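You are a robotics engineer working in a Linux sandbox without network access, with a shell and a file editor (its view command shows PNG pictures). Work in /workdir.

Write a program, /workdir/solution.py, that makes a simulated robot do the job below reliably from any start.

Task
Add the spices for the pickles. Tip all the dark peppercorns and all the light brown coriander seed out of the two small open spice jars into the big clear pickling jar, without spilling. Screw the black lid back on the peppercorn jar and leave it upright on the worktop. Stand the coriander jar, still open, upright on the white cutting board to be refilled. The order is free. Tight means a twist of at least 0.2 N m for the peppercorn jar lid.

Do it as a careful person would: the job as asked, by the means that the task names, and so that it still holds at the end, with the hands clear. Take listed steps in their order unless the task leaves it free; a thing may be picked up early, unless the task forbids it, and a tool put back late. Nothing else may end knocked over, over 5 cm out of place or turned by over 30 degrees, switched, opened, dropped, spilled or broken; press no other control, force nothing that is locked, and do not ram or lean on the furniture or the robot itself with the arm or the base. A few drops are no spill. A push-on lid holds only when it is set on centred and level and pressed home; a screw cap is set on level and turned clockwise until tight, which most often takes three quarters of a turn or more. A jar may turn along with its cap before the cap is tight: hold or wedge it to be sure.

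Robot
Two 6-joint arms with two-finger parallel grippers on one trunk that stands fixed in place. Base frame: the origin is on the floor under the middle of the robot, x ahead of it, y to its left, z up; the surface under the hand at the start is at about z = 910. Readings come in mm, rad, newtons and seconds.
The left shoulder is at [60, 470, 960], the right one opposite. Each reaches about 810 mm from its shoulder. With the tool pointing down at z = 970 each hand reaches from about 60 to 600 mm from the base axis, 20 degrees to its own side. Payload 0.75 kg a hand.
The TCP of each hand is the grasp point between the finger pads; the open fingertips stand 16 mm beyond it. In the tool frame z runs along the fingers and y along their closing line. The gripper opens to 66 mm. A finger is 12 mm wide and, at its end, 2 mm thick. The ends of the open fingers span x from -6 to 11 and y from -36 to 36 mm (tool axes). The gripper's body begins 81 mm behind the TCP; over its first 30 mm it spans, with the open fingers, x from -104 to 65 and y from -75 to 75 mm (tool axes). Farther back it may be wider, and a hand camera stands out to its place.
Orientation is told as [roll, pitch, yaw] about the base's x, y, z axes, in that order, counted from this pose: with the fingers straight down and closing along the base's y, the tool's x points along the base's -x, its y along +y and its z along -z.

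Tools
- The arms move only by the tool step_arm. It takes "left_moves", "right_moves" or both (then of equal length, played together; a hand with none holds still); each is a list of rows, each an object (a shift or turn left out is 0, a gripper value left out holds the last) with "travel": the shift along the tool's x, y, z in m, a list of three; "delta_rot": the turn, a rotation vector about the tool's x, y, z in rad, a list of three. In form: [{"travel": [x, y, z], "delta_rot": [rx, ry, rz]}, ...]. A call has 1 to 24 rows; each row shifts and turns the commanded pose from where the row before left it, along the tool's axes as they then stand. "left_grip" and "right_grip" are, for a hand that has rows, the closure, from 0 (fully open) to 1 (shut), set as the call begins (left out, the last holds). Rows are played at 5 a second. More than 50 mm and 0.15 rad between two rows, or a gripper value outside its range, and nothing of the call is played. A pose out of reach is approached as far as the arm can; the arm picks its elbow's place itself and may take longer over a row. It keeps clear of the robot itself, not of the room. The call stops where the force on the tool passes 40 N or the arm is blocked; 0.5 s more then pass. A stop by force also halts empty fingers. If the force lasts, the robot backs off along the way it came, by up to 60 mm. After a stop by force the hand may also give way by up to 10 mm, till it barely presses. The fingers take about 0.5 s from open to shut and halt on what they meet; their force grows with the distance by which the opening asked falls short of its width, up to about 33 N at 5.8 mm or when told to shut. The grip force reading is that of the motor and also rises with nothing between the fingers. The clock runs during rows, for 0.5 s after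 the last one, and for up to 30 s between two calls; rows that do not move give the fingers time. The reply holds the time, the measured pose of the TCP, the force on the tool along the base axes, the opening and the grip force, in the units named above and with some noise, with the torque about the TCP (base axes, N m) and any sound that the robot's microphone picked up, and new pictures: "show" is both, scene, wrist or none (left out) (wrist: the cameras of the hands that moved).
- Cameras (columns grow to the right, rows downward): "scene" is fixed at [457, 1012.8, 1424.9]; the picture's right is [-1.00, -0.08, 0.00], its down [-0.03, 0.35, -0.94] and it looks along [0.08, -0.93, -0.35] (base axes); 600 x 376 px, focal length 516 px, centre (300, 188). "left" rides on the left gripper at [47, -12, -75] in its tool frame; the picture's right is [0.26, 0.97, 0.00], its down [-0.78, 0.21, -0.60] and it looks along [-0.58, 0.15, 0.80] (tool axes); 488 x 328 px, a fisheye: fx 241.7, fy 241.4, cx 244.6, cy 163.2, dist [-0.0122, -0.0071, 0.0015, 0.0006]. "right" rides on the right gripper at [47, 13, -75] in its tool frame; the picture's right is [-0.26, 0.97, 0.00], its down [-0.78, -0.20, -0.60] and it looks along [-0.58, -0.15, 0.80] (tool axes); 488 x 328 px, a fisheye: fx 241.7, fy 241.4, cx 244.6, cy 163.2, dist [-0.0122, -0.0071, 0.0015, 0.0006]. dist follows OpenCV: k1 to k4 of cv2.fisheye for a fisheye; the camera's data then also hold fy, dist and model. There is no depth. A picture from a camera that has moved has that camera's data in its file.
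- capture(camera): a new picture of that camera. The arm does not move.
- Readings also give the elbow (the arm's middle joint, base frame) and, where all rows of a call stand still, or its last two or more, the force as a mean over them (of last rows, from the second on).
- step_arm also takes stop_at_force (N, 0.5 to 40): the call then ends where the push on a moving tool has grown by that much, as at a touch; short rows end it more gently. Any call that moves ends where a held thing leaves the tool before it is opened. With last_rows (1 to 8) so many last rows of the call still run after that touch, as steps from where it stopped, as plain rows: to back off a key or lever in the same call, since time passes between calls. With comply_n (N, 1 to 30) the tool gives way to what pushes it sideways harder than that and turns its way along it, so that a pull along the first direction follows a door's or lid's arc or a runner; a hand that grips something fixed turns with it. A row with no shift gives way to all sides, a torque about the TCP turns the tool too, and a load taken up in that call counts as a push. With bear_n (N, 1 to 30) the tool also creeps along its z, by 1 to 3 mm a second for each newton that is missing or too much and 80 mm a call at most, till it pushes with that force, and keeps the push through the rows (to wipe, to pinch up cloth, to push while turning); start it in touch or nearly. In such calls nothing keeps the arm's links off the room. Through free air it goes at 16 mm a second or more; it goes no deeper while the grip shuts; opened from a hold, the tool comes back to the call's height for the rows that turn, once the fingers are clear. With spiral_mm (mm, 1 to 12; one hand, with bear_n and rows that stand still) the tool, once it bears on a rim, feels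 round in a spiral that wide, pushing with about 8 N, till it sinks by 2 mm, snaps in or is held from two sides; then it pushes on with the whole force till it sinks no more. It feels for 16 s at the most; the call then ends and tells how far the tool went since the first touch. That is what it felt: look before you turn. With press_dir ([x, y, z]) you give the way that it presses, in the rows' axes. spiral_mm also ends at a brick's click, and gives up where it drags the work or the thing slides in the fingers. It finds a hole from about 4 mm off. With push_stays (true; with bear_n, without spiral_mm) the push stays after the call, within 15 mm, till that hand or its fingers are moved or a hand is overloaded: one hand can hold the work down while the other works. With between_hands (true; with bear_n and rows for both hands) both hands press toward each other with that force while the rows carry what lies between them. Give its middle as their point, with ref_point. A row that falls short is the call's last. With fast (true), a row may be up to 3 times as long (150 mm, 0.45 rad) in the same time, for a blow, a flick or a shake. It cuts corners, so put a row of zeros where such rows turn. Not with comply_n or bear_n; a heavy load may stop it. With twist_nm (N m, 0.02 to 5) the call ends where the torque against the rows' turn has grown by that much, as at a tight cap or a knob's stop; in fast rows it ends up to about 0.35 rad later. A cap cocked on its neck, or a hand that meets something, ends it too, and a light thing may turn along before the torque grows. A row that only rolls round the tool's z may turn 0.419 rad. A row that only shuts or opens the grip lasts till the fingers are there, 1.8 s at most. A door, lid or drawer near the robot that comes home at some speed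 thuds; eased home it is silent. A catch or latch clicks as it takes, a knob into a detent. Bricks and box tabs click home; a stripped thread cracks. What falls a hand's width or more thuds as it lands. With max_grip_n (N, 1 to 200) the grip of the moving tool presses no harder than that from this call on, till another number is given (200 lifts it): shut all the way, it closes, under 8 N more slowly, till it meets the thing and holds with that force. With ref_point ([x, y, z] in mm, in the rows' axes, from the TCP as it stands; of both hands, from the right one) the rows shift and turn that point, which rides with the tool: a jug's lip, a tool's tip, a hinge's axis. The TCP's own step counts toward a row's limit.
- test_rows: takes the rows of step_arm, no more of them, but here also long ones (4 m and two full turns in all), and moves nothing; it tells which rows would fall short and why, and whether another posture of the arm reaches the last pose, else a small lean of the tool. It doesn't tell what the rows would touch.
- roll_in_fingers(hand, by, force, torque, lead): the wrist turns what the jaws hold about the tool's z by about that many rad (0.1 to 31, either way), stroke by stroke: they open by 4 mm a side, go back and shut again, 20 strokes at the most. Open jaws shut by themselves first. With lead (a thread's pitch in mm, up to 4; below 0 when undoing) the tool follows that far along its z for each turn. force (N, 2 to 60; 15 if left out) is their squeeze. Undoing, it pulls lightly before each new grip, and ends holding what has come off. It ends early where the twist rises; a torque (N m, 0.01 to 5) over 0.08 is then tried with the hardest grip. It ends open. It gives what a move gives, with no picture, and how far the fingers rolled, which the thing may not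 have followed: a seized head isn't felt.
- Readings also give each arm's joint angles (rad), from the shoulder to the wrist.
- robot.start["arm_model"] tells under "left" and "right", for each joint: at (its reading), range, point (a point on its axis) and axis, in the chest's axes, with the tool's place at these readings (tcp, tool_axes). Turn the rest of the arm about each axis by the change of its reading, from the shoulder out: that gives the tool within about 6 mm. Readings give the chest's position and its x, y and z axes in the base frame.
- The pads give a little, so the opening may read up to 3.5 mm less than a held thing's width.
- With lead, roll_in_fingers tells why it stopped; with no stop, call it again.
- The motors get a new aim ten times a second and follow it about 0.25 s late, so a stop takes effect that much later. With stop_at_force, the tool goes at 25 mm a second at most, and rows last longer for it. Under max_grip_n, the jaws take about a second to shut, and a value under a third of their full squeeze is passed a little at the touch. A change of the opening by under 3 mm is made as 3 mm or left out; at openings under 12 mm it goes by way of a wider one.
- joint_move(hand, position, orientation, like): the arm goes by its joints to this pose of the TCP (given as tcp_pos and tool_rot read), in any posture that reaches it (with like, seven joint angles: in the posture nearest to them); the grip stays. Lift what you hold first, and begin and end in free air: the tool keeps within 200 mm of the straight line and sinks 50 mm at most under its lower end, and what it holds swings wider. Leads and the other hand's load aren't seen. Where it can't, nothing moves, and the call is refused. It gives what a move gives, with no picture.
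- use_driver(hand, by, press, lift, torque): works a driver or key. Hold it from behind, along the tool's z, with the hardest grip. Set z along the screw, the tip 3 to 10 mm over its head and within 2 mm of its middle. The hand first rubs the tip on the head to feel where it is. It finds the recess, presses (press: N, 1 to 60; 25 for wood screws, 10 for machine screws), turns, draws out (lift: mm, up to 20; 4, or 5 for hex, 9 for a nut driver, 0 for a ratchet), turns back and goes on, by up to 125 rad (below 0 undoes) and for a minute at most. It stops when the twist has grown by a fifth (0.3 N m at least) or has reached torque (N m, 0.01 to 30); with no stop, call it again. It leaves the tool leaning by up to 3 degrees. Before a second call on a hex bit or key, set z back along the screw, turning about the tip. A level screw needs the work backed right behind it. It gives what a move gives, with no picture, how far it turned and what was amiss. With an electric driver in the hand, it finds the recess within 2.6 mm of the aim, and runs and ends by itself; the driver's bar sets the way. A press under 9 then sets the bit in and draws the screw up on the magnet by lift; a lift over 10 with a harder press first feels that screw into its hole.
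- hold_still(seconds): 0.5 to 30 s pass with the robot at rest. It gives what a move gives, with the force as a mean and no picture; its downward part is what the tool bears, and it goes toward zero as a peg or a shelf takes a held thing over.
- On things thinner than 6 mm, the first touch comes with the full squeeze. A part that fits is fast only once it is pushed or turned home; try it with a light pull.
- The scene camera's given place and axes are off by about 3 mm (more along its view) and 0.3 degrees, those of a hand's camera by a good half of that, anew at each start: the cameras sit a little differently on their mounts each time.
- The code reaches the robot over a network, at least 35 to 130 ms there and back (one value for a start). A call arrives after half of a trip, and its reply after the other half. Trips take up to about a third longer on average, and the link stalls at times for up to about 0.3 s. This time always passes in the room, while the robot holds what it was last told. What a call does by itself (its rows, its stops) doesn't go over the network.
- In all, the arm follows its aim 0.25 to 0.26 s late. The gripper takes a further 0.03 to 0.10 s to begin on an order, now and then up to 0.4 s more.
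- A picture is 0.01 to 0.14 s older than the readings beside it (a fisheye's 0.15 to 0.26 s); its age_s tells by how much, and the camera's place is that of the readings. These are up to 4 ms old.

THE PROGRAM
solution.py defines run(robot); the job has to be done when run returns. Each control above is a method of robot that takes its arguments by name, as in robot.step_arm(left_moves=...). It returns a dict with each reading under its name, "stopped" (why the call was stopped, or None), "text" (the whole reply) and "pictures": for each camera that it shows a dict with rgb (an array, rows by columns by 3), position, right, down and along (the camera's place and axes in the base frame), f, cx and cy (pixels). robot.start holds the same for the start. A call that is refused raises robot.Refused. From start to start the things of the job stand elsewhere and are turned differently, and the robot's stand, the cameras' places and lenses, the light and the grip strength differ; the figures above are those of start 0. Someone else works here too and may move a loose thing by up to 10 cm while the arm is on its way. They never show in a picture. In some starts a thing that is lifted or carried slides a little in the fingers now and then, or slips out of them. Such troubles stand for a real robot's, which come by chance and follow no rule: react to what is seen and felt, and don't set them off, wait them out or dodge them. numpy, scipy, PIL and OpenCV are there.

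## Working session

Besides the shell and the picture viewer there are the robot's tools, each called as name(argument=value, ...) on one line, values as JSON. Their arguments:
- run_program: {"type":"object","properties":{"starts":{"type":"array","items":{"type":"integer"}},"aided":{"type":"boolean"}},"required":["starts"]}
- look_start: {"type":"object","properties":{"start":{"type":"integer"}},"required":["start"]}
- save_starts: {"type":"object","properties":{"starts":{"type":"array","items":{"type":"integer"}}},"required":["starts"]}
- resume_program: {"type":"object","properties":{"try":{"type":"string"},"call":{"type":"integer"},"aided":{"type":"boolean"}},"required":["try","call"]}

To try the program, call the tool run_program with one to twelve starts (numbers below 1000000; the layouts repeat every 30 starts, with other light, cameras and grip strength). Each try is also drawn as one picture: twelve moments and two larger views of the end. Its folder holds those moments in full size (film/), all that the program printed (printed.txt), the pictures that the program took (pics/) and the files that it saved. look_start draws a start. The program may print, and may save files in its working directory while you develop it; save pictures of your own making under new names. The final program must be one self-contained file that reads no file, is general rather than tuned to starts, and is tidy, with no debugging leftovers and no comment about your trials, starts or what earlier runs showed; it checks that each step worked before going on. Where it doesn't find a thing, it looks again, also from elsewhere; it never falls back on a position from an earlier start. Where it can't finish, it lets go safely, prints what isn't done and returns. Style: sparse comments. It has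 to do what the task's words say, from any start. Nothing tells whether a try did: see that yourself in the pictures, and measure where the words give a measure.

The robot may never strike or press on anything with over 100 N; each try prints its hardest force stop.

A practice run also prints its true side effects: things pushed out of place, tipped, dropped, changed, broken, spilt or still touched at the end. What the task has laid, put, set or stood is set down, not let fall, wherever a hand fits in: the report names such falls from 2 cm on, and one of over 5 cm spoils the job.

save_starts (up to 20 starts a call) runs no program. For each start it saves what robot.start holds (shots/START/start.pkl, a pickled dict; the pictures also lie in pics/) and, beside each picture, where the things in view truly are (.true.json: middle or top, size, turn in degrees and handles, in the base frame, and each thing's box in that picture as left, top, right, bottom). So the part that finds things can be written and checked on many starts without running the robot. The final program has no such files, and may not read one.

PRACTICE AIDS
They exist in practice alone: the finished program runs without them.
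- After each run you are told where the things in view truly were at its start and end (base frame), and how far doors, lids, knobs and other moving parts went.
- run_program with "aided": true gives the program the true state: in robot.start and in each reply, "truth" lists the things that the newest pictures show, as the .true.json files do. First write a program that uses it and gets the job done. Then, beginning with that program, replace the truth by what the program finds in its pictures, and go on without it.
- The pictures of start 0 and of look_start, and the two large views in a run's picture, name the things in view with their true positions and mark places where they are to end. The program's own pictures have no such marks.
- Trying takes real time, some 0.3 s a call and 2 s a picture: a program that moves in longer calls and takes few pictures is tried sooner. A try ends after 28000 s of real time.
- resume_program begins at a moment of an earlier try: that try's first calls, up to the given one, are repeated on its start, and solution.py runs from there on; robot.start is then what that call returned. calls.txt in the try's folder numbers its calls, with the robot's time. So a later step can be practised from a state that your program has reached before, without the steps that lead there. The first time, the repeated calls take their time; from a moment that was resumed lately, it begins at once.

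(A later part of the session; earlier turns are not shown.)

View /workdir/pics/s.png

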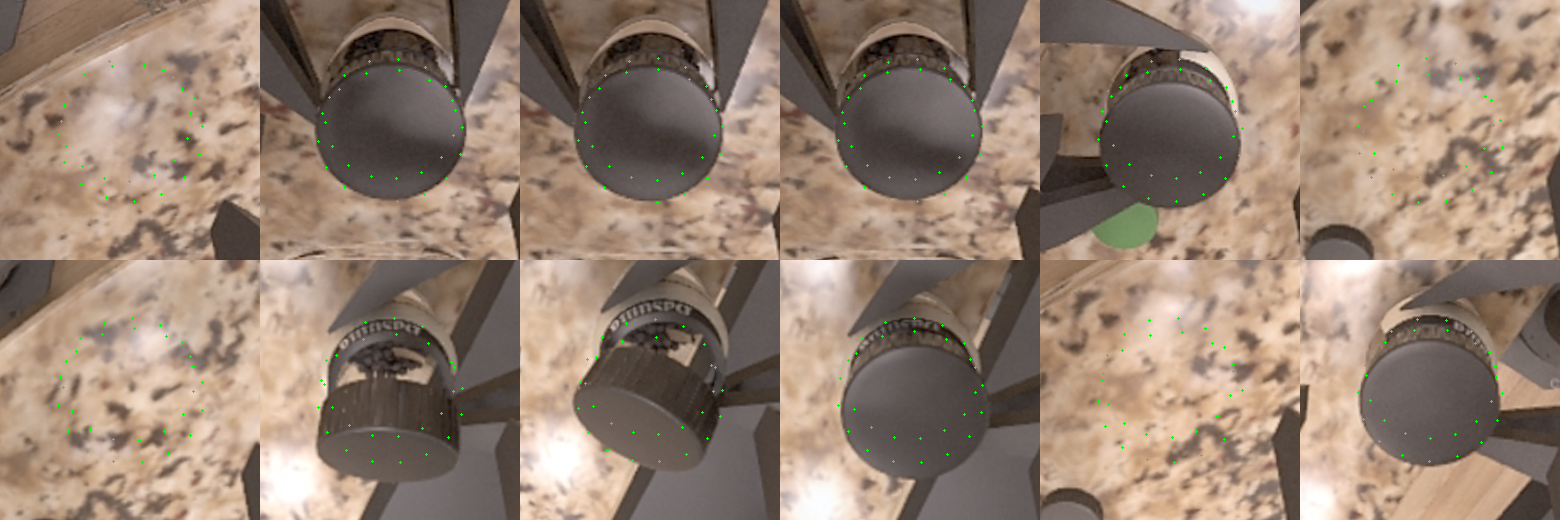

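```bash
cd /workdir && ls dev dev/src && wc -l dev/src/* && cat dev/src/a_geom.py dev/src/b_view.py
```

```text
dev:
build.sh
cal.pkl
capsum.py
d.sh
devwrap.py
e_job_old.py
exp1.py
exp10.py
exp2.py
exp3.py
exp4.py
exp5.py
exp6.py
exp7.py
exp8.py
exp9.py
holderviews.pkl
kin.py
lay.py
lib.py
mkregrip.py
mkseat.py
mode_cap.py
replay.py
room.pkl
sheet.py
show.py
slips.py
src
src_v1
t1.py
t10.py
t11.py
t12.py
t13.py
t14.py
t15.py
t16.py
t17.py
t18.py
t19.py
t2.py
t20.py
t21.py
t22.py
t23.py
t24.py
t25.py
t26.py
t27.py
t28.py
t29.py
t3.py
t30.py
t31.py
t32.py
t33.py
t34.py
t35.py
t36.py
t37.py
t38.py
t39.py
t4.py
t40.py
t5.py
t6.py
t7.py
t8.py
t9.py
trace.py
v.pkl
vis0.py
yaw.py

dev/src:
a_geom.py
b_view.py
c_arm.py
d_scene.py
e_plan.py
f_job.py
  141 dev/src/a_geom.py
  224 dev/src/b_view.py
  167 dev/src/c_arm.py
  157 dev/src/d_scene.py
  193 dev/src/e_plan.py
  512 dev/src/f_job.py
 1394 total
"""Tip two spice jars into the pickling jar, cap the peppercorn jar, stand the other on the board.

Lengths are in mm. The arms are first calibrated on the worktop's own pattern; all later places are
in that corrected frame.
"""
import functools
import itertools
import math

import cv2
import numpy as np
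from scipy import ndimage, optimize
from scipy.spatial.transform import Rotation

DEG = math.pi / 180
UP = np.array([0.0, 0.0, 1.0])
FINGERS_DOWN = np.diag([-1.0, 1.0, -1.0])
TOP = 910.0


class Trouble(Exception):
    """A step cannot be done or did not work."""


# ---------------------------------------------------------------- geometry

def unit(v):
    v = np.asarray(v, float)
    return v / np.linalg.norm(v, axis=-1, keepdims=True)


def rot(v):
    return cv2.Rodrigues(np.array(v, float))[0]


def rotvec(R):
    return Rotation.from_matrix(R).as_rotvec()


def pose(R, p):
    T = np.eye(4)
    T[:3, :3] = R
    T[:3, 3] = p
    return T


def inv(T):
    return pose(T[:3, :3].T, -T[:3, :3].T @ T[:3, 3])


def apply(T, points):
    return np.asarray(points, float) @ T[:3, :3].T + T[:3, 3]


def shifted(T, d):
    return pose(T[:3, :3], T[:3, 3] + d)


def nudged(T, d):
    return pose(rot(d[3:]) @ T[:3, :3], T[:3, 3] + d[:3])


def difference(A, B):
    """The shift and turn that `nudged` needs to bring B to A."""
    return np.r_[A[:3, 3] - B[:3, 3], rotvec(A[:3, :3] @ B[:3, :3].T)]


def at(xy, height):
    return np.array([xy[0], xy[1], TOP + height])


def heading(azimuth):
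    return np.array([math.cos(azimuth), math.sin(azimuth), 0.0])


def tool_frame(azimuth, dip, roll=0.0):
    """Fingers toward `azimuth` and `dip` below level; at roll 0 the hand camera is underneath."""
    return rot(UP * azimuth) @ rot([0, dip + math.pi / 2, 0]) @ rot(UP * roll)


def line(A, B, step=20.0, turn=0.1):
    """Poses from A (left out) straight to B."""
    d = difference(B, A)
    n = max(1, math.ceil(np.linalg.norm(d[:3]) / step), math.ceil(np.linalg.norm(d[3:]) / turn))
    return [nudged(A, d * k / n) for k in range(1, n + 1)]


def about_y(a):
    c, s = math.cos(a), math.sin(a)
    return np.array([[c, 0, s], [0, 1, 0], [-s, 0, c]])


def about_z(a):
    c, s = math.cos(a), math.sin(a)
    return np.array([[c, -s, 0], [s, c, 0], [0, 0, 1]])


class Chain:
    """An elbow-up arm with a spherical wrist.

    Angles: heading, upper arm from the vertical, elbow, forearm roll, wrist bend, tool roll.
    """

    def __init__(self, model, chest):
        joints = [k for k, axis in enumerate(model["axis"]) if np.linalg.norm(axis) > 0.5]
        points = np.array(model["point"])[joints] + chest
        tcp = np.array(model["tcp"]) + chest
        self.shoulder = points[1]
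        self.upper, self.fore, self.tool = np.linalg.norm(
            np.diff([points[1], points[2], points[4], tcp], axis=0), axis=1)
        u, _, vt = np.linalg.svd(np.array(model["tool_axes"]).T)
        self.home = self.inverse(pose(u @ vt, tcp))
        turns = np.array([rotvec(self.forward(self.home + 0.1 * step)[:3, :3] @ (u @ vt).T)
                          for step in np.eye(6)])
        sign = np.sign(np.sum(turns * np.array(model["axis"])[joints], axis=1))
        travel = np.array(model["range"])[joints] - np.array(model["at"])[joints][:, None]
        self.low, self.high = np.sort(self.home[:, None] + sign[:, None] * travel, axis=1).T

    def links(self, a):
        """Elbow, wrist and tool pose."""
        plane = about_z(a[0])
        elbow = self.shoulder + self.upper * (plane @ about_y(a[1]))[:, 2]
        forearm = plane @ about_y(a[1] + a[2])
        wrist = elbow + self.fore * forearm[:, 2]
        R = forearm @ about_z(a[3]) @ about_y(a[4]) @ about_z(a[5])
        return elbow, wrist, pose(R, wrist + self.tool * R[:, 2])

    def forward(self, a):
        return self.links(a)[2]

    def inverse(self, T):
        """Angles with the wrist bent forward; out of reach, the elbow comes back straight."""
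        x, y, z = T[:3, 3] - self.tool * T[:3, 2] - self.shoulder
        out = math.hypot(x, y)
        cosine = (out ** 2 + z ** 2 - self.upper ** 2 - self.fore ** 2) / (2 * self.upper * self.fore)
        elbow = math.acos(max(-1.0, min(1.0, cosine)))
        lean = math.atan2(out, z) - math.atan2(self.fore * math.sin(elbow),
                                               self.upper + self.fore * math.cos(elbow))
        W = (about_z(math.atan2(y, x)) @ about_y(lean + elbow)).T @ T[:3, :3]
        return np.array([math.atan2(y, x), lean, elbow, math.atan2(W[1, 2], W[0, 2]),
                         math.acos(max(-1.0, min(1.0, W[2, 2]))), math.atan2(W[2, 1], -W[2, 0])])


# ---------------------------------------------------------------- pictures

class View:
    """A hand camera's picture, with the camera's best known pose T."""

    def __init__(self, picture, arm, angles):
        self.arm, self.angles = arm, angles
        self.T = arm.camera(angles)
        self.rgb = np.ascontiguousarray(picture["rgb"][..., :3])
        self.gray = cv2.cvtColor(self.rgb, cv2.COLOR_RGB2GRAY).astype(np.float32)
        self.focal = np.array([picture["f"], picture.get("fy", picture["f"])])
        self.centre = np.array([picture["cx"], picture["cy"]])
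        self.dist = np.array(picture.get("dist", np.zeros(4)))
        self.colour = blur(np.log(self.rgb + 15.0), 0.7)
        self.edges = functools.cache(lambda scale: edge_field(self.colour, scale))

    def stretch(self, angle):
        k, square = self.dist, angle * angle
        return 1 + square * (k[0] + square * (k[1] + square * (k[2] + square * k[3])))

    def local(self, points):
        return (points - self.T[:3, 3]) @ self.T[:3, :3]

    def project(self, points):
        p = self.local(points)
        off = np.hypot(p[..., 0], p[..., 1]) + 1e-9
        angle = np.arctan2(off, p[..., 2])
        scale = angle * self.stretch(np.minimum(angle, 1.3)) / off
        return p[..., :2] * scale[..., None] * self.focal + self.centre

    def rays(self, pixels):
        """Directions in the base frame."""
        m = (pixels - self.centre) / self.focal
        off = np.linalg.norm(m, axis=-1) + 1e-9
        angle = off
        for _ in range(4):
            angle = off / self.stretch(angle)
        return np.concatenate([m * (np.sin(angle) / off)[..., None], np.cos(angle)[..., None]],
                              -1) @ self.T[:3, :3].T

    def sample(self, image, points):
        """The image's values at a 2-D array of points, and which of them the fingers leave in view."""
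        pixels = self.project(points).astype(np.float32)
        return (cv2.remap(image, pixels, None, cv2.INTER_LINEAR),
                cv2.remap(self.arm.window, pixels, None, cv2.INTER_NEAREST) > 0)


class Grid:
    """Square cells on a level plane; rows run along x."""

    def __init__(self, low, high, cell):
        self.low, self.cell = np.array(low, float), cell
        self.xy = np.dstack(np.meshgrid(np.arange(low[0], high[0], cell),
                                        np.arange(low[1], high[1], cell), indexing="ij"))
        self.shape = self.xy.shape[:2]

    def points(self, height=0.0):
        return np.dstack([self.xy, np.full(self.shape, TOP + height)])

    def place(self, index):
        return self.low + self.cell * np.asarray(index, float)

    def index(self, xy):
        return (np.asarray(xy)[..., :2] - self.low) / self.cell

    def flatten(self, view, image, height=0.0):
        """The image as seen from straight above, and where that is to be trusted."""
        points = self.points(height)
        values, seen = view.sample(image, points)
        return values, seen & (unit(view.T[:3, 3] - points)[..., 2] > 0.4)


WORKTOP = Grid((200, -760), (900, 640), 2.0)


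def blur(image, sigma):
    return cv2.GaussianBlur(np.asarray(image, np.float32), (0, 0), sigma)


def local_mean(image, seen, sigma):
    return blur(image * seen, sigma) / (blur(seen, sigma) + 1e-4)


def disc(radius):
    return cv2.getStructuringElement(cv2.MORPH_ELLIPSE, (2 * int(radius) + 1,) * 2)


def shrunk(mask, radius):
    return cv2.erode(mask.astype(np.uint8), disc(radius), borderValue=0) > 0


def grown(mask, radius):
    return cv2.dilate(mask.astype(np.uint8), disc(radius)) > 0


def edge_field(colour, scale):
    """At each pixel the edge's direction, with its angle doubled, as long as the edge stands out."""
    if scale > 1:
        colour = blur(colour, math.sqrt(scale ** 2 - 1))
    gx, gy = cv2.Sobel(colour, -1, 1, 0) * scale / 8, cv2.Sobel(colour, -1, 0, 1) * scale / 8
    xx, xy, yy = (blur(product.mean(axis=2), 0.6 * scale) for product in (gx * gx, gx * gy, gy * gy))
    field = np.dstack([yy - xx, -2 * xy]) / (xx + yy + 0.05 ** 2 + 0.5 * blur(xx + yy, 4 * scale))[..., None]
    return field - 0.7 * blur(field, 5 * scale)


def pattern(gray, seen):
    """The fine pattern of a flattened picture, whatever its brightness."""
    log = np.log(gray + 10)
    return (local_mean(log, seen, 0.7) - local_mean(log, seen, 6)) * seen


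def finger_window(views):
    """Pixels that the open fingers and the lens hood leave free: the others are dark in every view."""
    bright = np.percentile([blur(v.gray, 1) / np.percentile(v.gray, 80) for v in views], 85, axis=0)
    dark = grown(shrunk(bright < 0.42, 3), 3).astype(np.uint8)
    for outline in cv2.findContours(dark, cv2.RETR_EXTERNAL, cv2.CHAIN_APPROX_SIMPLE)[0]:
        if cv2.boundingRect(outline)[2] < dark.shape[1] / 2:
            cv2.fillConvexPoly(dark, cv2.convexHull(outline), 1)
    return shrunk(dark == 0, 3).astype(np.uint8)


# ---------------------------------------------------------------- calibration

ERROR_SPREAD = np.r_[np.array([2, 1, 1, 5, 2, 4]) * DEG,        # joint zeros
                     5, 5, 12, np.array([0.5, 0.5, 0.1]) * DEG,  # place of the arm's foot
                     2, 2, 2, np.full(3, 0.25 * DEG)]            # camera on its mount
VIEW_SPREAD = np.repeat([0.6, 0.1 * DEG], 3)


def worktop_features(view):
    gray, seen = WORKTOP.flatten(view, view.gray)
    image = np.clip(128 + 250 * pattern(gray, seen), 0, 255).astype(np.uint8)
    finder = cv2.SIFT_create(1200, contrastThreshold=0.03, sigma=1.2, enable_precise_upscale=True)
    keys, looks = finder.detectAndCompute(image, shrunk(seen, 4).astype(np.uint8))
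    return WORKTOP.place(np.reshape([key.pt[::-1] for key in keys], (-1, 2))), looks


def shared_points(views, reach):
    """For each two views, the rays along which both see the same specks of the worktop."""
    features = [worktop_features(view) for view in views]
    pairs = []
    for i, j in itertools.combinations(range(len(views)), 2):
        (a, looks_a), (b, looks_b) = features[i], features[j]
        if min(len(a), len(b)) < 20:
            continue
        near = (np.linalg.norm(a[:, None] - b[None], axis=2) < reach).astype(np.uint8)
        found = [m[0] for m in cv2.BFMatcher().knnMatch(looks_a, looks_b, 2, mask=near)
                 if m and m[0].distance < min(280, 0.8 * m[-1].distance if len(m) > 1 else 280)]
        if len(found) < 15:
            continue
        a, b = a[[m.queryIdx for m in found]], b[[m.trainIdx for m in found]]
        good = cv2.findHomography(a, b, cv2.RANSAC, 2.5)[1].ravel() > 0
        if good.sum() >= 15:
            rays = [unit(views[k].local(np.c_[xy[good], np.full(good.sum(), TOP)]))
                    for k, xy in ((i, a), (j, b))]
            pairs.append((i, j, *rays))
    return pairs


def on_worktop(camera, rays):
    d = rays @ camera[:3, :3].T
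    return camera[:3, 3] + d * ((TOP - camera[2, 3]) / d[:, 2])[:, None]


def mismatch(A, B, rays_a, rays_b):
    """How far, in about pixels, camera B's rays miss where camera A's rays meet the worktop."""
    return 240 * (unit((on_worktop(A, rays_a) - B[:3, 3]) @ B[:3, :3]) - rays_b)


def adjust(arms, views, pairs, slacks):
    """Fit the arms' errors and the views' poses so that the shared points agree."""
    first = 6 * len(views)
    size = len(ERROR_SPREAD)
    steps = np.diag(VIEW_SPREAD / 100)
    for slack in slacks:
        H = np.zeros((first + size * len(arms),) * 2)
        g = np.zeros(len(H))

        def add(columns, J, residual, weight=1.0):
            H[np.ix_(columns, columns)] += (J.T * weight) @ J
            g[columns] += (J.T * weight) @ residual

        own = {arm: first + size * k + np.arange(size) for k, arm in enumerate(arms)}
        for arm in arms:
            add(own[arm], np.diag(1 / ERROR_SPREAD), arm.error / ERROR_SPREAD)
        for k, view in enumerate(views):
            model = view.arm.camera(view.angles)
            J = np.transpose([difference(view.arm.camera(view.angles, view.arm.error + step), model)
                              for step in np.diag(ERROR_SPREAD / 100)]) / (ERROR_SPREAD / 100)
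            add(np.r_[6 * k:6 * k + 6, own[view.arm]], np.c_[np.eye(6), -J] / VIEW_SPREAD[:, None],
                difference(view.T, model) / VIEW_SPREAD)
        misses = []
        for i, j, a, b in pairs:
            A, B = views[i].T, views[j].T
            miss = mismatch(A, B, a, b)
            moved = ([mismatch(nudged(A, step), B, a, b) for step in steps]
                     + [mismatch(A, nudged(B, step), a, b) for step in steps])
            J = (np.array(moved) - miss).reshape(12, -1).T / np.tile(VIEW_SPREAD / 100, 2)
            misses.append(np.linalg.norm(miss, axis=1))
            add(np.r_[6 * i:6 * i + 6, 6 * j:6 * j + 6], J, miss.ravel(),
                np.repeat(1 / (1 + (misses[-1] / slack) ** 2), 3))
        change = -np.linalg.solve(H, g)
        for k, view in enumerate(views):
            view.T = nudged(view.T, change[6 * k:6 * k + 6])
        for arm in arms:
            arm.error = arm.error + change[own[arm]]
    return float(np.median(np.concatenate(misses)))


def calibrate(arms, views):
    """Fit the arms' errors; returns the specks that were seen to lie in the worktop's plane."""
    for arm in arms:
        arm.window = finger_window([view for view in views if view.arm is arm])
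    for reach, slacks in ((200, (50, 20, 5, 2, 1)), (12, (2, 1, 0.5, 0.5))):
        pairs = shared_points(views, reach)
        if len(pairs) < len(views):
            raise Trouble("the worktop's pattern is not seen well enough to calibrate the arms")
        miss = adjust(arms, views, pairs, slacks)
    if miss > 1:
        raise Trouble("the pictures of the worktop do not agree")
    return np.vstack([on_worktop(views[i].T, a)[np.linalg.norm(mismatch(views[i].T, views[j].T, a, b), axis=1) < 1]
                      for i, j, a, b in pairs])
```

```bash
cd /workdir && cat dev/src/c_arm.py dev/src/d_scene.py
```

```text
# ---------------------------------------------------------------- one arm

DROOP = np.array([0, 13, -4, 0, 5, 0]) / 1000   # how far each joint rests from its aim, rad
STICK = np.array([2.5, 13, 6, 3, 4, 3]) / 1000  # and how far friction holds it back
OPEN = 66.0
HAND = np.array(                                # balls that cover the open hand: tool x, y, z, radius
    [(x, side * y, z, radius) for side in (-1, 1) for x, y, z, radius in (
        (1, 35, 10, 6), (0, 39, -5, 7), (0, 46, -22, 13), (0, 53, -45, 21), (0, 51, -68, 22), (47, 12, -88, 18),
        (-15, 20, -97, 19), (15, 20, -97, 19), (-15, 58, -97, 20), (15, 58, -97, 20))]
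    + [(-85, 0, -115, 32), (-50, 0, -120, 25), (0, 0, -130, 35), (0, 0, -165, 38), (0, 0, -200, 38)], float)


def sweep(first, last):
    """Even steps of the joints."""
    n = max(1, math.ceil(np.linalg.norm((last - first) * [16, 16, 12, 9, 9, 8])))
    return np.linspace(first, last, n + 1)[1:]


def backed(T, distance):
    return shifted(T, -distance * T[:3, 2])


def stack(thing, T):
    """Balls that cover a thing with its foot at the pose T."""
    core = np.outer(np.linspace(thing.radius - 4, thing.height - thing.radius + 4, 3), UP)
    return np.c_[apply(T, core), [thing.radius] * 3]


class Arm:
    """One arm, steered in the corrected frame. `held` is its load's pose in the tool's frame."""

    def __init__(self, robot, name):
        start = robot.start
        self.robot, self.name = robot, name
        self.chain = Chain(start["arm_model"][name], np.array(start["chest position"]))
        self.side = float(np.sign(self.chain.shoulder[1]))
        self.error = np.zeros(len(ERROR_SPREAD))
        self.window = self.load = self.held = None
        self.note(start)
        self.forget_aim()
        picture = start["pictures"][name]
        u, _, vt = np.linalg.svd(np.column_stack([picture[k] for k in ("right", "down", "along")]))
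        self.mount = inv(self.read) @ pose(u @ vt, picture["position"])

    def note(self, reply):
        self.reply = reply
        turn = Rotation.from_euler("xyz", reply[self.name + "_tool_rot"]).as_matrix()
        self.read = pose(turn @ FINGERS_DOWN, reply[self.name + "_tcp_pos"])
        self.angles = self.chain.inverse(self.read)
        self.width, self.squeeze = reply[self.name + "_gripper_width"], reply[self.name + "_finger_force"]

    def foot(self, error):
        R = rot(error[9:12])
        return pose(R, self.chain.shoulder - R @ self.chain.shoulder + error[6:9])

    def tool(self, angles=None, error=None):
        """Where the tool truly is when the motors read these angles."""
        angles = self.angles if angles is None else angles
        error = self.error if error is None else error
        return self.foot(error) @ self.chain.forward(angles + error[:6])

    def camera(self, angles, error=None):
        error = self.error if error is None else error
        return self.tool(angles, error) @ nudged(self.mount, error[12:])

    def solve(self, T):
        """The motor angles that put the tool truly at T."""
        return self.chain.inverse(inv(self.foot(self.error)) @ T) - self.error[:6]

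    def bearing(self, point):
        return math.atan2(point[1] - self.chain.shoulder[1], point[0] - self.chain.shoulder[0])

    def distance(self, point):
        return float(np.linalg.norm((point - self.chain.shoulder)[:2]))

    def slack(self, path):
        """How far, in hundredths of a rad, a path keeps from joint limits, a straight arm and a straight wrist."""
        path = np.array(path)
        if len(path) > 1 and np.abs(np.diff(path, axis=0)).max() > 1.2:
            return -100.0
        true = path + self.error[:6]
        return 100 * min((path - self.chain.low).min(), (self.chain.high - path).min(),
                         true[:, 2].min() - 0.1, true[:, 4].min() - 0.12)

    def balls(self, angles, width=OPEN):
        """Balls that cover the arm and the hand: x, y, z, radius."""
        elbow, wrist, T = self.chain.links(angles + self.error[:6])
        hand = HAND[:, :3] - np.outer(np.sign(HAND[:, 1]) * (HAND[:, 2] > -80), [0, (OPEN - width) / 2, 0])
        centres = np.vstack([self.chain.shoulder + np.outer([0.4, 0.6, 0.8], elbow - self.chain.shoulder),
                             elbow + np.outer(np.arange(6) / 6, wrist - elbow), apply(T, hand)])
        return np.c_[apply(self.foot(self.error), centres), np.r_[[55] * 4, [40] * 5, HAND[:, 3]]]

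    def bulk(self, angles=None):
        """The same with the fingers as they are, and with the load."""
        angles = self.goal if angles is None else angles
        balls = self.balls(angles, self.width)
        return np.vstack([balls, stack(self.load, self.tool(angles) @ self.held)]) if self.load else balls

    def forget_aim(self):
        """After the robot has steered by itself, carry on from where the tool stands."""
        self.goal, self.aim = self.angles, self.read
        self.way, self.trim = np.zeros(6), DROOP.copy()

    def rows(self, path):
        """Rows through these motor angles, each aimed past its goal by the joints' friction."""
        if self.slack([self.goal, *path]) < -10:
            raise Trouble(f"the {self.name} arm cannot reach where it is to go")
        rows = []
        for angles in path:
            change = angles - self.goal
            self.way = np.where(np.abs(change) > 4e-4, np.sign(change), self.way)
            self.goal = angles
            for T in line(self.aim, self.chain.forward(angles - DROOP + self.way * STICK + self.trim), 48, 0.145):
                step = inv(self.aim) @ T
                rows.append({"travel": (step[:3, 3] / 1000).tolist(), "delta_rot": rotvec(step[:3, :3]).tolist()})
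                self.aim = T
        return rows

    def feel(self, rows, **options):
        """Play rows that may be ended early; says whether they were."""
        for k in range(0, len(rows), 24):
            self.note(self.robot.step_arm(**{self.name + "_moves": rows[k:k + 24]}, **options))
            if self.reply["stopped"] or "out of reach" in self.reply["text"]:
                self.forget_aim()
                return True
        return False

    def play(self, rows, **options):
        if self.feel(rows, **options):
            raise Trouble(self.reply["stopped"] or f"the {self.name} arm fell short")
        if self.load and not self.grips(self.load):
            raise Trouble(f"the {self.load.name} has slipped out of the fingers")

    def follow(self, poses):
        self.play(self.rows([self.solve(T) for T in poses]))

    def move(self, T, step=20.0):
        self.follow(line(self.tool(self.goal), T, step))

    def settle(self, within=1.5):
        """Correct the aim until the tool stands at its goal."""
        goal = self.goal
        for _ in range(6):
            off = difference(self.tool(goal), self.tool())
            if np.linalg.norm(off[:3]) < within and np.linalg.norm(off[3:]) < within * 0.5 * DEG:
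                break
            miss = goal - self.angles
            miss = np.where(np.abs(miss) > within * np.array([0.6, 0.6, 0.8, 2, 2, 3]) / 1000, miss, 0)
            self.trim = np.clip(self.trim + miss, -0.06, 0.06)
            self.goal = goal - miss
            self.play(self.rows([goal]))

    def grips(self, thing):
        return -6 < self.width - 2 * thing.radius < 3 and self.squeeze > 8

    def shut(self):
        self.play([{}] * 3, **{self.name + "_grip": 1.0})

    def open(self):
        self.load = None
        self.play([{}] * 3, **{self.name + "_grip": 0.0})

    def look(self):
        self.play([{}], show="wrist")
        return View(self.reply["pictures"][self.name], self, self.angles)


# ---------------------------------------------------------------- the things

def ring(radius, height, count, middle=0, span=360, thickness=0.0):
    """A level circle or arc, in degrees from the viewer (at +x): points, tangents, sideways offsets."""
    a = (middle + ((np.arange(count) + 0.5) / count - 0.5) * span) * DEG
    return np.c_[radius * np.cos(a), radius * np.sin(a), np.full(count, height), -np.sin(a), np.cos(a), 0 * a,
                 thickness / 2 * (-1) ** np.arange(count)]


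def flanks(low, high, count):
    """The same for both sides of a silhouette, from one (radius, height) to another."""
    side = np.c_[np.linspace((0, *low), (0, *high), count),
                 np.tile(unit(np.subtract((0, *high), (0, *low))), (count, 1)), np.zeros(count)]
    return np.vstack([side, side * [1, -1, 1, 1, -1, 1, 1]])


def lattice(*spans):
    """All whole-numbered points within these spans of zero."""
    return np.array(list(itertools.product(*(range(-n, n + 1) for n in spans))), float)


class Thing:
    """A round thing: its bulk as (radius, height) drums, its edges, where its tint shows, and a sure score."""

    def __init__(self, name, bulk, edges, tinted, plain, tint, sure):
        self.name, self.bulk, self.tint, self.sure = name, bulk, np.array(tint), sure
        self.radius, self.height = bulk[0][0], bulk[-1][1]
        self.edges, self.tinted, self.plain = np.vstack(edges), tinted[:, :3], plain[:, :3]
        self.foot = None
        self.full = self.dropped = self.lost = False

    def score(self, views, feet, axes=UP, tint=1.0):
        """How well the views agree with the thing standing at each of these feet."""
        feet, axes = np.broadcast_arrays(np.atleast_2d(feet), axes)
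        total, weight = np.zeros((2, len(feet)))
        for view in views:
            middles = feet + axes * self.edges[:, 2].mean()
            eye = view.T[:3, 3] - middles
            far = np.linalg.norm(eye, axis=1)
            use = view.sample(view.gray, middles[:, None])[1][:, 0] & (far < 650)
            if not use.any():
                continue
            side = unit(np.cross(axes[use], eye[use]))
            frames = np.stack([np.cross(side, axes[use]), side, axes[use]], axis=1)
            foot = feet[use, None]
            tangents = self.edges[:, 3:6] @ frames
            points = foot + self.edges[:, :3] @ frames + self.edges[:, 6:] * unit(np.cross(tangents, eye[use, None]))
            dx, dy = unit(view.project(points + tangents) - view.project(points)).transpose(2, 0, 1)
            edge, seen = view.sample(view.edges(max(1, round(500 / np.median(far)) / 2)), points)
            agree = np.mean(seen * (edge[..., 0] * (dx * dx - dy * dy) + edge[..., 1] * 2 * dx * dy), axis=1)
            if tint:
                (on, free_on), (off, free_off) = (view.sample(view.colour, foot + marks @ frames)
                                                  for marks in (self.tinted, self.plain))
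                contrast = (on.mean(axis=1) - off.mean(axis=1)) @ self.tint
                agree += tint * np.minimum(contrast, 0.15) * (free_on.all(axis=1) & free_off.all(axis=1))
            near = np.minimum(1, (330 / far[use]) ** 2)
            total[use] += near * agree
            weight[use] += near * seen.mean(axis=1)
        return total / (weight + 0.15 * len(views))


GREEN = np.array([-1.0, 2.0, -1.0])
BLACK = np.array([0.25, -0.95, 0.5])
SEATED = 85.5  # height of the lid's lower edge on the neck before it is turned
BODY = [ring(24, 43.5, 10), flanks((24, 47), (24, 61), 3), flanks((21.5, 8), (21.5, 20), 2)]


def spice_jar(name, tint):
    edges = [ring(18.6, 77.7, 24, thickness=2.0), flanks((23, 66), (19.5, 73), 2), *BODY]
    return Thing(name, [(24, 93)], edges, ring(18.6, 77.7, 8), flanks((32, 45), (30, 80), 3), tint, 0.24)


def jar_neck():
    edges = [ring(18.6, 77.7, 48, thickness=2.0)]
    return Thing("neck", [(24, 93)], edges, ring(18.6, 77.7, 8), ring(30, 78, 8), (0, 0, 0), 0.2)


def small_lid(name, tint):
    edges = [ring(20, 14, 20), ring(20, 0, 8, 0, 180)]
    return Thing(name, [(20, 15)], edges, ring(12, 15, 6), ring(30, 7, 8), tint, 0.3)


def capped_jar():
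    edges = [ring(20, 97.5, 28), ring(20, 83.5, 8, 0, 180), ring(18.6, 77.7, 6, 0, 120, thickness=2.0), *BODY]
    return Thing("capped jar", [(24, 99)], edges, ring(12, 98, 6), flanks((32, 70), (30, 95), 3), BLACK, 0.24)


def pickling_jar():
    edges = [ring(55.3, 186.5, 40, thickness=7), ring(50, 180, 8, 180, 125), ring(50, 155.5, 8, 180, 100)]
    return Thing("pickling jar", [(80, 150), (59, 190)], edges, ring(55.3, 186.5, 16), ring(68, 190, 16),
                 (-0.3, 0, 0.15), 0.15)


BOARD_HEIGHT = 10.0
CLUTTER_HEIGHT = 75.0


def depth(mask):
    """How far each cell of the worktop grid lies inside the mask."""
    return ndimage.distance_transform_edt(mask) * WORKTOP.cell


def opened(mask, radius):
    return depth(depth(mask) <= radius) <= radius


def closed(mask, radius):
    return ~opened(~mask, radius)


def largest(mask):
    parts = ndimage.label(mask)[0]
    return mask & (parts == np.argmax(np.bincount(parts.ravel(), mask.ravel())))


def read_map(field, points):
    return ndimage.map_coordinates(field, np.moveaxis(WORKTOP.index(points), -1, 0), order=1, mode="nearest")


class Room:
    """Distance maps of the worktop, the white board and the clutter, from the colours seen on them."""

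    def __init__(self, views, specks):
        cells = np.round(WORKTOP.index(specks)).astype(int)
        stone = np.zeros(WORKTOP.shape, bool)
        stone[tuple(cells[((cells >= 0) & (cells < WORKTOP.shape)).all(axis=1)].T)] = True
        layers = []
        for view in views:
            colour, seen = WORKTOP.flatten(view, view.colour, BOARD_HEIGHT)
            if (seen & stone).sum() > 30:
                colour -= np.median(colour[seen & grown(stone, 5)], axis=0)
                layers.append(np.ma.array(colour, mask=np.dstack([~seen] * 3)))
        colour = blur(np.ma.median(np.ma.stack(layers), axis=0).filled(0), 1.5)
        bluish, bright = colour[..., 2] - colour[..., 0] > 0.2, colour.mean(axis=2)
        green = colour @ GREEN > 0.24
        white = bluish & (bright > 0.15) & (bright > ndimage.maximum_filter(bright, 7) - 0.06)

        slab = largest(opened(closed(bluish & (bright > 0.15) | green, 24), 100))
        room = depth(white) * slab
        if room.max() < 50:
            raise Trouble("no free part of a white board is seen")
        board = depth(~largest(room > 40)) <= 50
        clutter = opened(closed(bluish | green, 10) & ~board, 26) | green & slab

        top = np.zeros(WORKTOP.shape, np.uint8)
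        solid = opened(closed(stone | slab, 40), 30).astype(np.uint8)
        cv2.fillConvexPoly(top, cv2.convexHull(cv2.findNonZero(solid)), 1)
        self.to_edge = depth(np.pad(top, 1))[1:-1, 1:-1]
        self.to_clutter = depth(~clutter)
        self.to_board = depth(~board)
        self.on_board = depth(board)

    def support(self, points):
        """The points, set on the worktop or on the board."""
        return np.c_[points[:, :2], TOP + BOARD_HEIGHT * (read_map(self.to_board, points) == 0)]
```

```bash
cd /workdir && cat dev/src/e_plan.py
```

```text
# ---------------------------------------------------------------- planning

APPROACH = 70.0  # the straight way in to a grip
LIFT = 40.0
ENOUGH = 9.0     # margins are mm of clearance or hundredths of a rad of joint travel, whichever is less
GOOD = 18.0
AMPLE = 30.0


def grip(dip, height, beyond=0.0):
    """A standing thing's pose in the tool, with the point at `height` on its axis `beyond` the TCP."""
    return inv(backed(pose(tool_frame(0, dip * DEG), height * UP), beyond))


POURING_GRIPS = [grip(20, 52), grip(27, 52), grip(34, 52)]
MOVING_GRIPS = POURING_GRIPS + [grip(45, 55), grip(56, 56)]
HOLDING_GRIP = grip(5, 63, 5)
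TURNING_GRIP = grip(90, 8, 11.5)
LID_GRIPS = [TURNING_GRIP, grip(104, 8.5, 11.5), grip(118, 9, 11.5), grip(70, 9, 11.5)]
LOOK_ROLL, FULL_ROLL = 62, 170


def tipped(held, mouth, azimuth, roll):
    """The tool's pose with its jar rolled by so many degrees and the lip just short of the mouth's middle."""
    R = tool_frame(azimuth, np.interp(abs(roll), [0, 120, FULL_ROLL], [10, 10, 3]) * DEG, roll * DEG)
    axis = R @ held[:3, 2]
    lip = R @ apply(held, 93 * UP) - 15 * (UP - axis * axis[2])
    short = np.interp(abs(roll), [0, LOOK_ROLL], [50, 0]) * heading(azimuth) + 18 * axis
    height = np.interp(abs(roll), [0, LOOK_ROLL, 100, 130, FULL_ROLL], [275, 275, 262, 260, 291])
    return pose(R, at(mouth - short - lip, height))


def choose(spots, *ratings):
    """The first spot that all ratings give a good margin, else the best one; and that margin."""
    best = None, 0.0
    for foot in spots:
        margin = AMPLE
        for rating in ratings:
            if margin > best[1]:
                margin = min(margin, rating(foot))
        if margin > best[1]:
            best = foot, margin
        if margin > GOOD:
            break
    return best


class Planner:
    def __init__(self, arms, things):
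        self.arms, self.things = arms, things
        self.room = None

    def other(self, arm):
        return self.arms[1 - self.arms.index(arm)]

    def gaps(self, balls, ignore=(), floor=False, beside=None):
        """For each row of balls, its least distance from the room, the things and the balls `beside`."""
        centres = balls[..., :3]
        solids = [(read_map(self.room.to_clutter, centres), TOP + CLUTTER_HEIGHT)]
        if floor:
            solids += [(0, TOP), (read_map(self.room.to_board, centres), TOP + BOARD_HEIGHT)]
        for thing in self.things:
            if thing.foot is not None and thing not in ignore and all(arm.load is not thing for arm in self.arms):
                away = np.linalg.norm(centres[..., :2] - thing.foot[:2], axis=-1)
                solids += [(away - radius, thing.foot[2] + height) for radius, height in thing.bulk]
        gaps = [np.hypot(np.maximum(out, 0), np.maximum(centres[..., 2] - top, 0)) for out, top in solids]
        if beside is not None:
            gaps.append((np.linalg.norm(centres[..., None, :] - beside[:, :3], axis=-1) - beside[:, 3]).min(axis=-1))
        return (np.min(gaps, axis=0) - balls[..., 3]).min(axis=-1)

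    def margin(self, arm, poses, ignore=(), beside=None, width=OPEN):
        path = [arm.solve(T) for T in poses]
        slack = arm.slack(path)
        if slack < 0:
            return slack - AMPLE
        balls = np.array([arm.balls(angles, width) for angles in path])
        return min(slack, AMPLE, self.gaps(balls, ignore, beside=beside).min())

    def stance(self, arm, foot, held, ignore, beside=None):
        """The best margin for this grip of a thing at this foot, and the tool's pose for it."""
        options = []
        for turn in np.arange(-180, 180, 10) * DEG:
            T = pose(about_z(arm.bearing(foot) + turn), foot) @ inv(held)
            margin = self.margin(arm, [backed(T, APPROACH), T, shifted(T, LIFT * UP)], ignore, beside)
            options.append((margin - abs(turn), margin, T))
        return max(options, key=lambda option: option[0])[1:]

    def best_grip(self, arm, foot, grips, ignore, beside=None):
        """Margin, grip and tool pose; a later grip has to be clearly better than an earlier one."""
        best = None
        for held in grips:
            margin, T = self.stance(arm, foot, held, ignore, beside)
            if best is None or margin > best[0] + 3:
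                best = margin, held, T
            if best[0] > GOOD:
                break
        return best

    def pouring(self, arm, held, jar):
        """The best margin for pouring into the jar, the tool's azimuth and the way to roll."""
        options = []
        for turn, way in itertools.product(np.arange(-1.2, 1.21, 0.1), (-1, 1)):
            azimuth = arm.bearing(jar.foot) + turn
            poses = [tipped(held, jar.foot, azimuth, way * roll) for roll in np.linspace(0, FULL_ROLL + 10, 9)]
            margin = arm.slack([arm.solve(T) for T in poses])
            options.append((min(margin, AMPLE) - 3 * abs(turn), margin, azimuth, way))
        return max(options)[1:]

    def stroke(self, arm, foot, ignore, holder, spare=0.0):
        """The longest clockwise run of headings through which the hand can turn a lid on a jar at this foot."""
        runs = [[]]
        for roll in np.arange(160, -161, -10) * DEG:
            turn = arm.bearing(foot) + roll
            T = pose(about_z(turn), foot + (SEATED - 3) * UP) @ inv(TURNING_GRIP)
            if self.margin(arm, [shifted(T, 30 * UP), T], ignore, holder - [0, 0, 0, spare], 48) > ENOUGH + spare:
                runs[-1].append(turn)
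            else:
                runs.append([])
        return max(runs, key=len)[:19]

    def capping(self, turner, foot, ignore, spare=0.0):
        """The margin for one hand to hold a jar at this foot while the other turns its lid."""
        holder = self.other(turner)
        margin, T = self.stance(holder, foot, HOLDING_GRIP, ignore)
        if margin < ENOUGH:
            return margin
        headings = self.stroke(turner, foot, ignore, holder.balls(holder.solve(T), 46), spare)
        return min(margin, 1.5 * (len(headings) - 1))

    def spots(self, thing, near, ignore=()):
        """Free places on the worktop, the nearest to `near` first."""
        feet = WORKTOP.points()[::8, ::8].reshape(-1, 3)
        free = (read_map(self.room.to_edge, feet) > 45) & (read_map(self.room.to_board, feet) > 50)
        free &= self.gaps(np.c_[feet, np.full(len(feet), thing.radius)][:, None], [thing, *ignore]) > 35
        return sorted(feet[free], key=lambda foot: np.linalg.norm(foot - near))[:500]

    def board_spots(self):
        feet = WORKTOP.points(BOARD_HEIGHT)[::4, ::4].reshape(-1, 3)
        inside = read_map(self.room.on_board, feet)
        return feet[np.argsort(-inside)[:np.sum(inside > 50)]]

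    def viewpoints(self, arm, thing, beside):
        """Tool poses that show the thing between the fingers with nothing in the way, the best first."""
        point = thing.foot + thing.edges[:, 2].mean() * UP
        options = []
        for turn, dip, far in itertools.product((0, -0.5, 0.5, -1, 1), (92, 78, 105, 68), (270, 330, 400, 470)):
            R = tool_frame(arm.bearing(point) + turn, dip * DEG)
            eye = point - far * R @ [-0.7, 0, 0.714]
            T = pose(R, eye - R @ arm.mount[:3, 3])
            sight = np.c_[np.linspace(eye, point, 8)[:-1], np.linspace(5, 22, 7)][None]
            margin = self.margin(arm, [T], beside=beside)
            if margin > GOOD and self.gaps(sight, [thing], beside=self.other(arm).bulk())[0] > 0:
                options.append((margin - 6 * abs(turn) - 0.025 * (dip - 92) ** 2 - 0.08 * far, T))
        return [T for _, T in sorted(options, key=lambda option: -option[0])]

    def exits(self, arm, angles):
        """Straight ways up from these angles."""
        T = arm.tool(angles)
        ways = [[angles]]
        for rise, inward in itertools.product((60, 130, 210), (0, 0.7)):
            end = shifted(T, rise * (UP - inward * heading(angles[0])))
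            ways.append([angles] + [arm.solve(P) for P in line(T, end, 30)])
        return [way for way in ways if len(way) == 1 or arm.slack(way[1:]) > 2]

    def route(self, arm, goal):
        """The shortest of some ways to these angles that keeps clear of everything and spills nothing."""
        paths = []
        for out, back in itertools.product(self.exits(arm, arm.goal), self.exits(arm, goal)):
            for vias in ([], [(out[-1] + back[-1]) / 2 - [0, 0.3, 0, 0, 0, 0]], [arm.chain.home]):
                stops = [out[-1], *vias, back[-1]]
                paths.append(np.vstack([out, *map(sweep, stops, stops[1:]), *back[-2::-1]]))
        beside = self.other(arm).bulk()
        best = -ENOUGH, None
        for path in sorted(paths, key=len):
            if arm.slack(path) < -10:
                continue
            tools = [arm.tool(angles) for angles in path]
            if arm.load and arm.load.full and min((T @ arm.held)[2, 2] for T in tools) < math.cos(35 * DEG):
                continue
            balls = np.array([arm.bulk(angles) for angles in path])
            gaps = self.gaps(balls, floor=True, beside=beside)
            gone = np.r_[0, np.cumsum(np.linalg.norm(np.diff(balls[..., :3], axis=0), axis=-1).max(axis=1))]
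            need = np.minimum(AMPLE, np.minimum(gaps[0] + 0.12 * gone, gaps[-1] + 0.12 * (gone[-1] - gone)))
            spare = (gaps - need).min()
            if spare > best[0]:
                best = spare, path[1:]
            if spare > -3:
                break
        if best[1] is None:
            raise Trouble(f"the {arm.name} arm has no clear way")
        return best[1]
```

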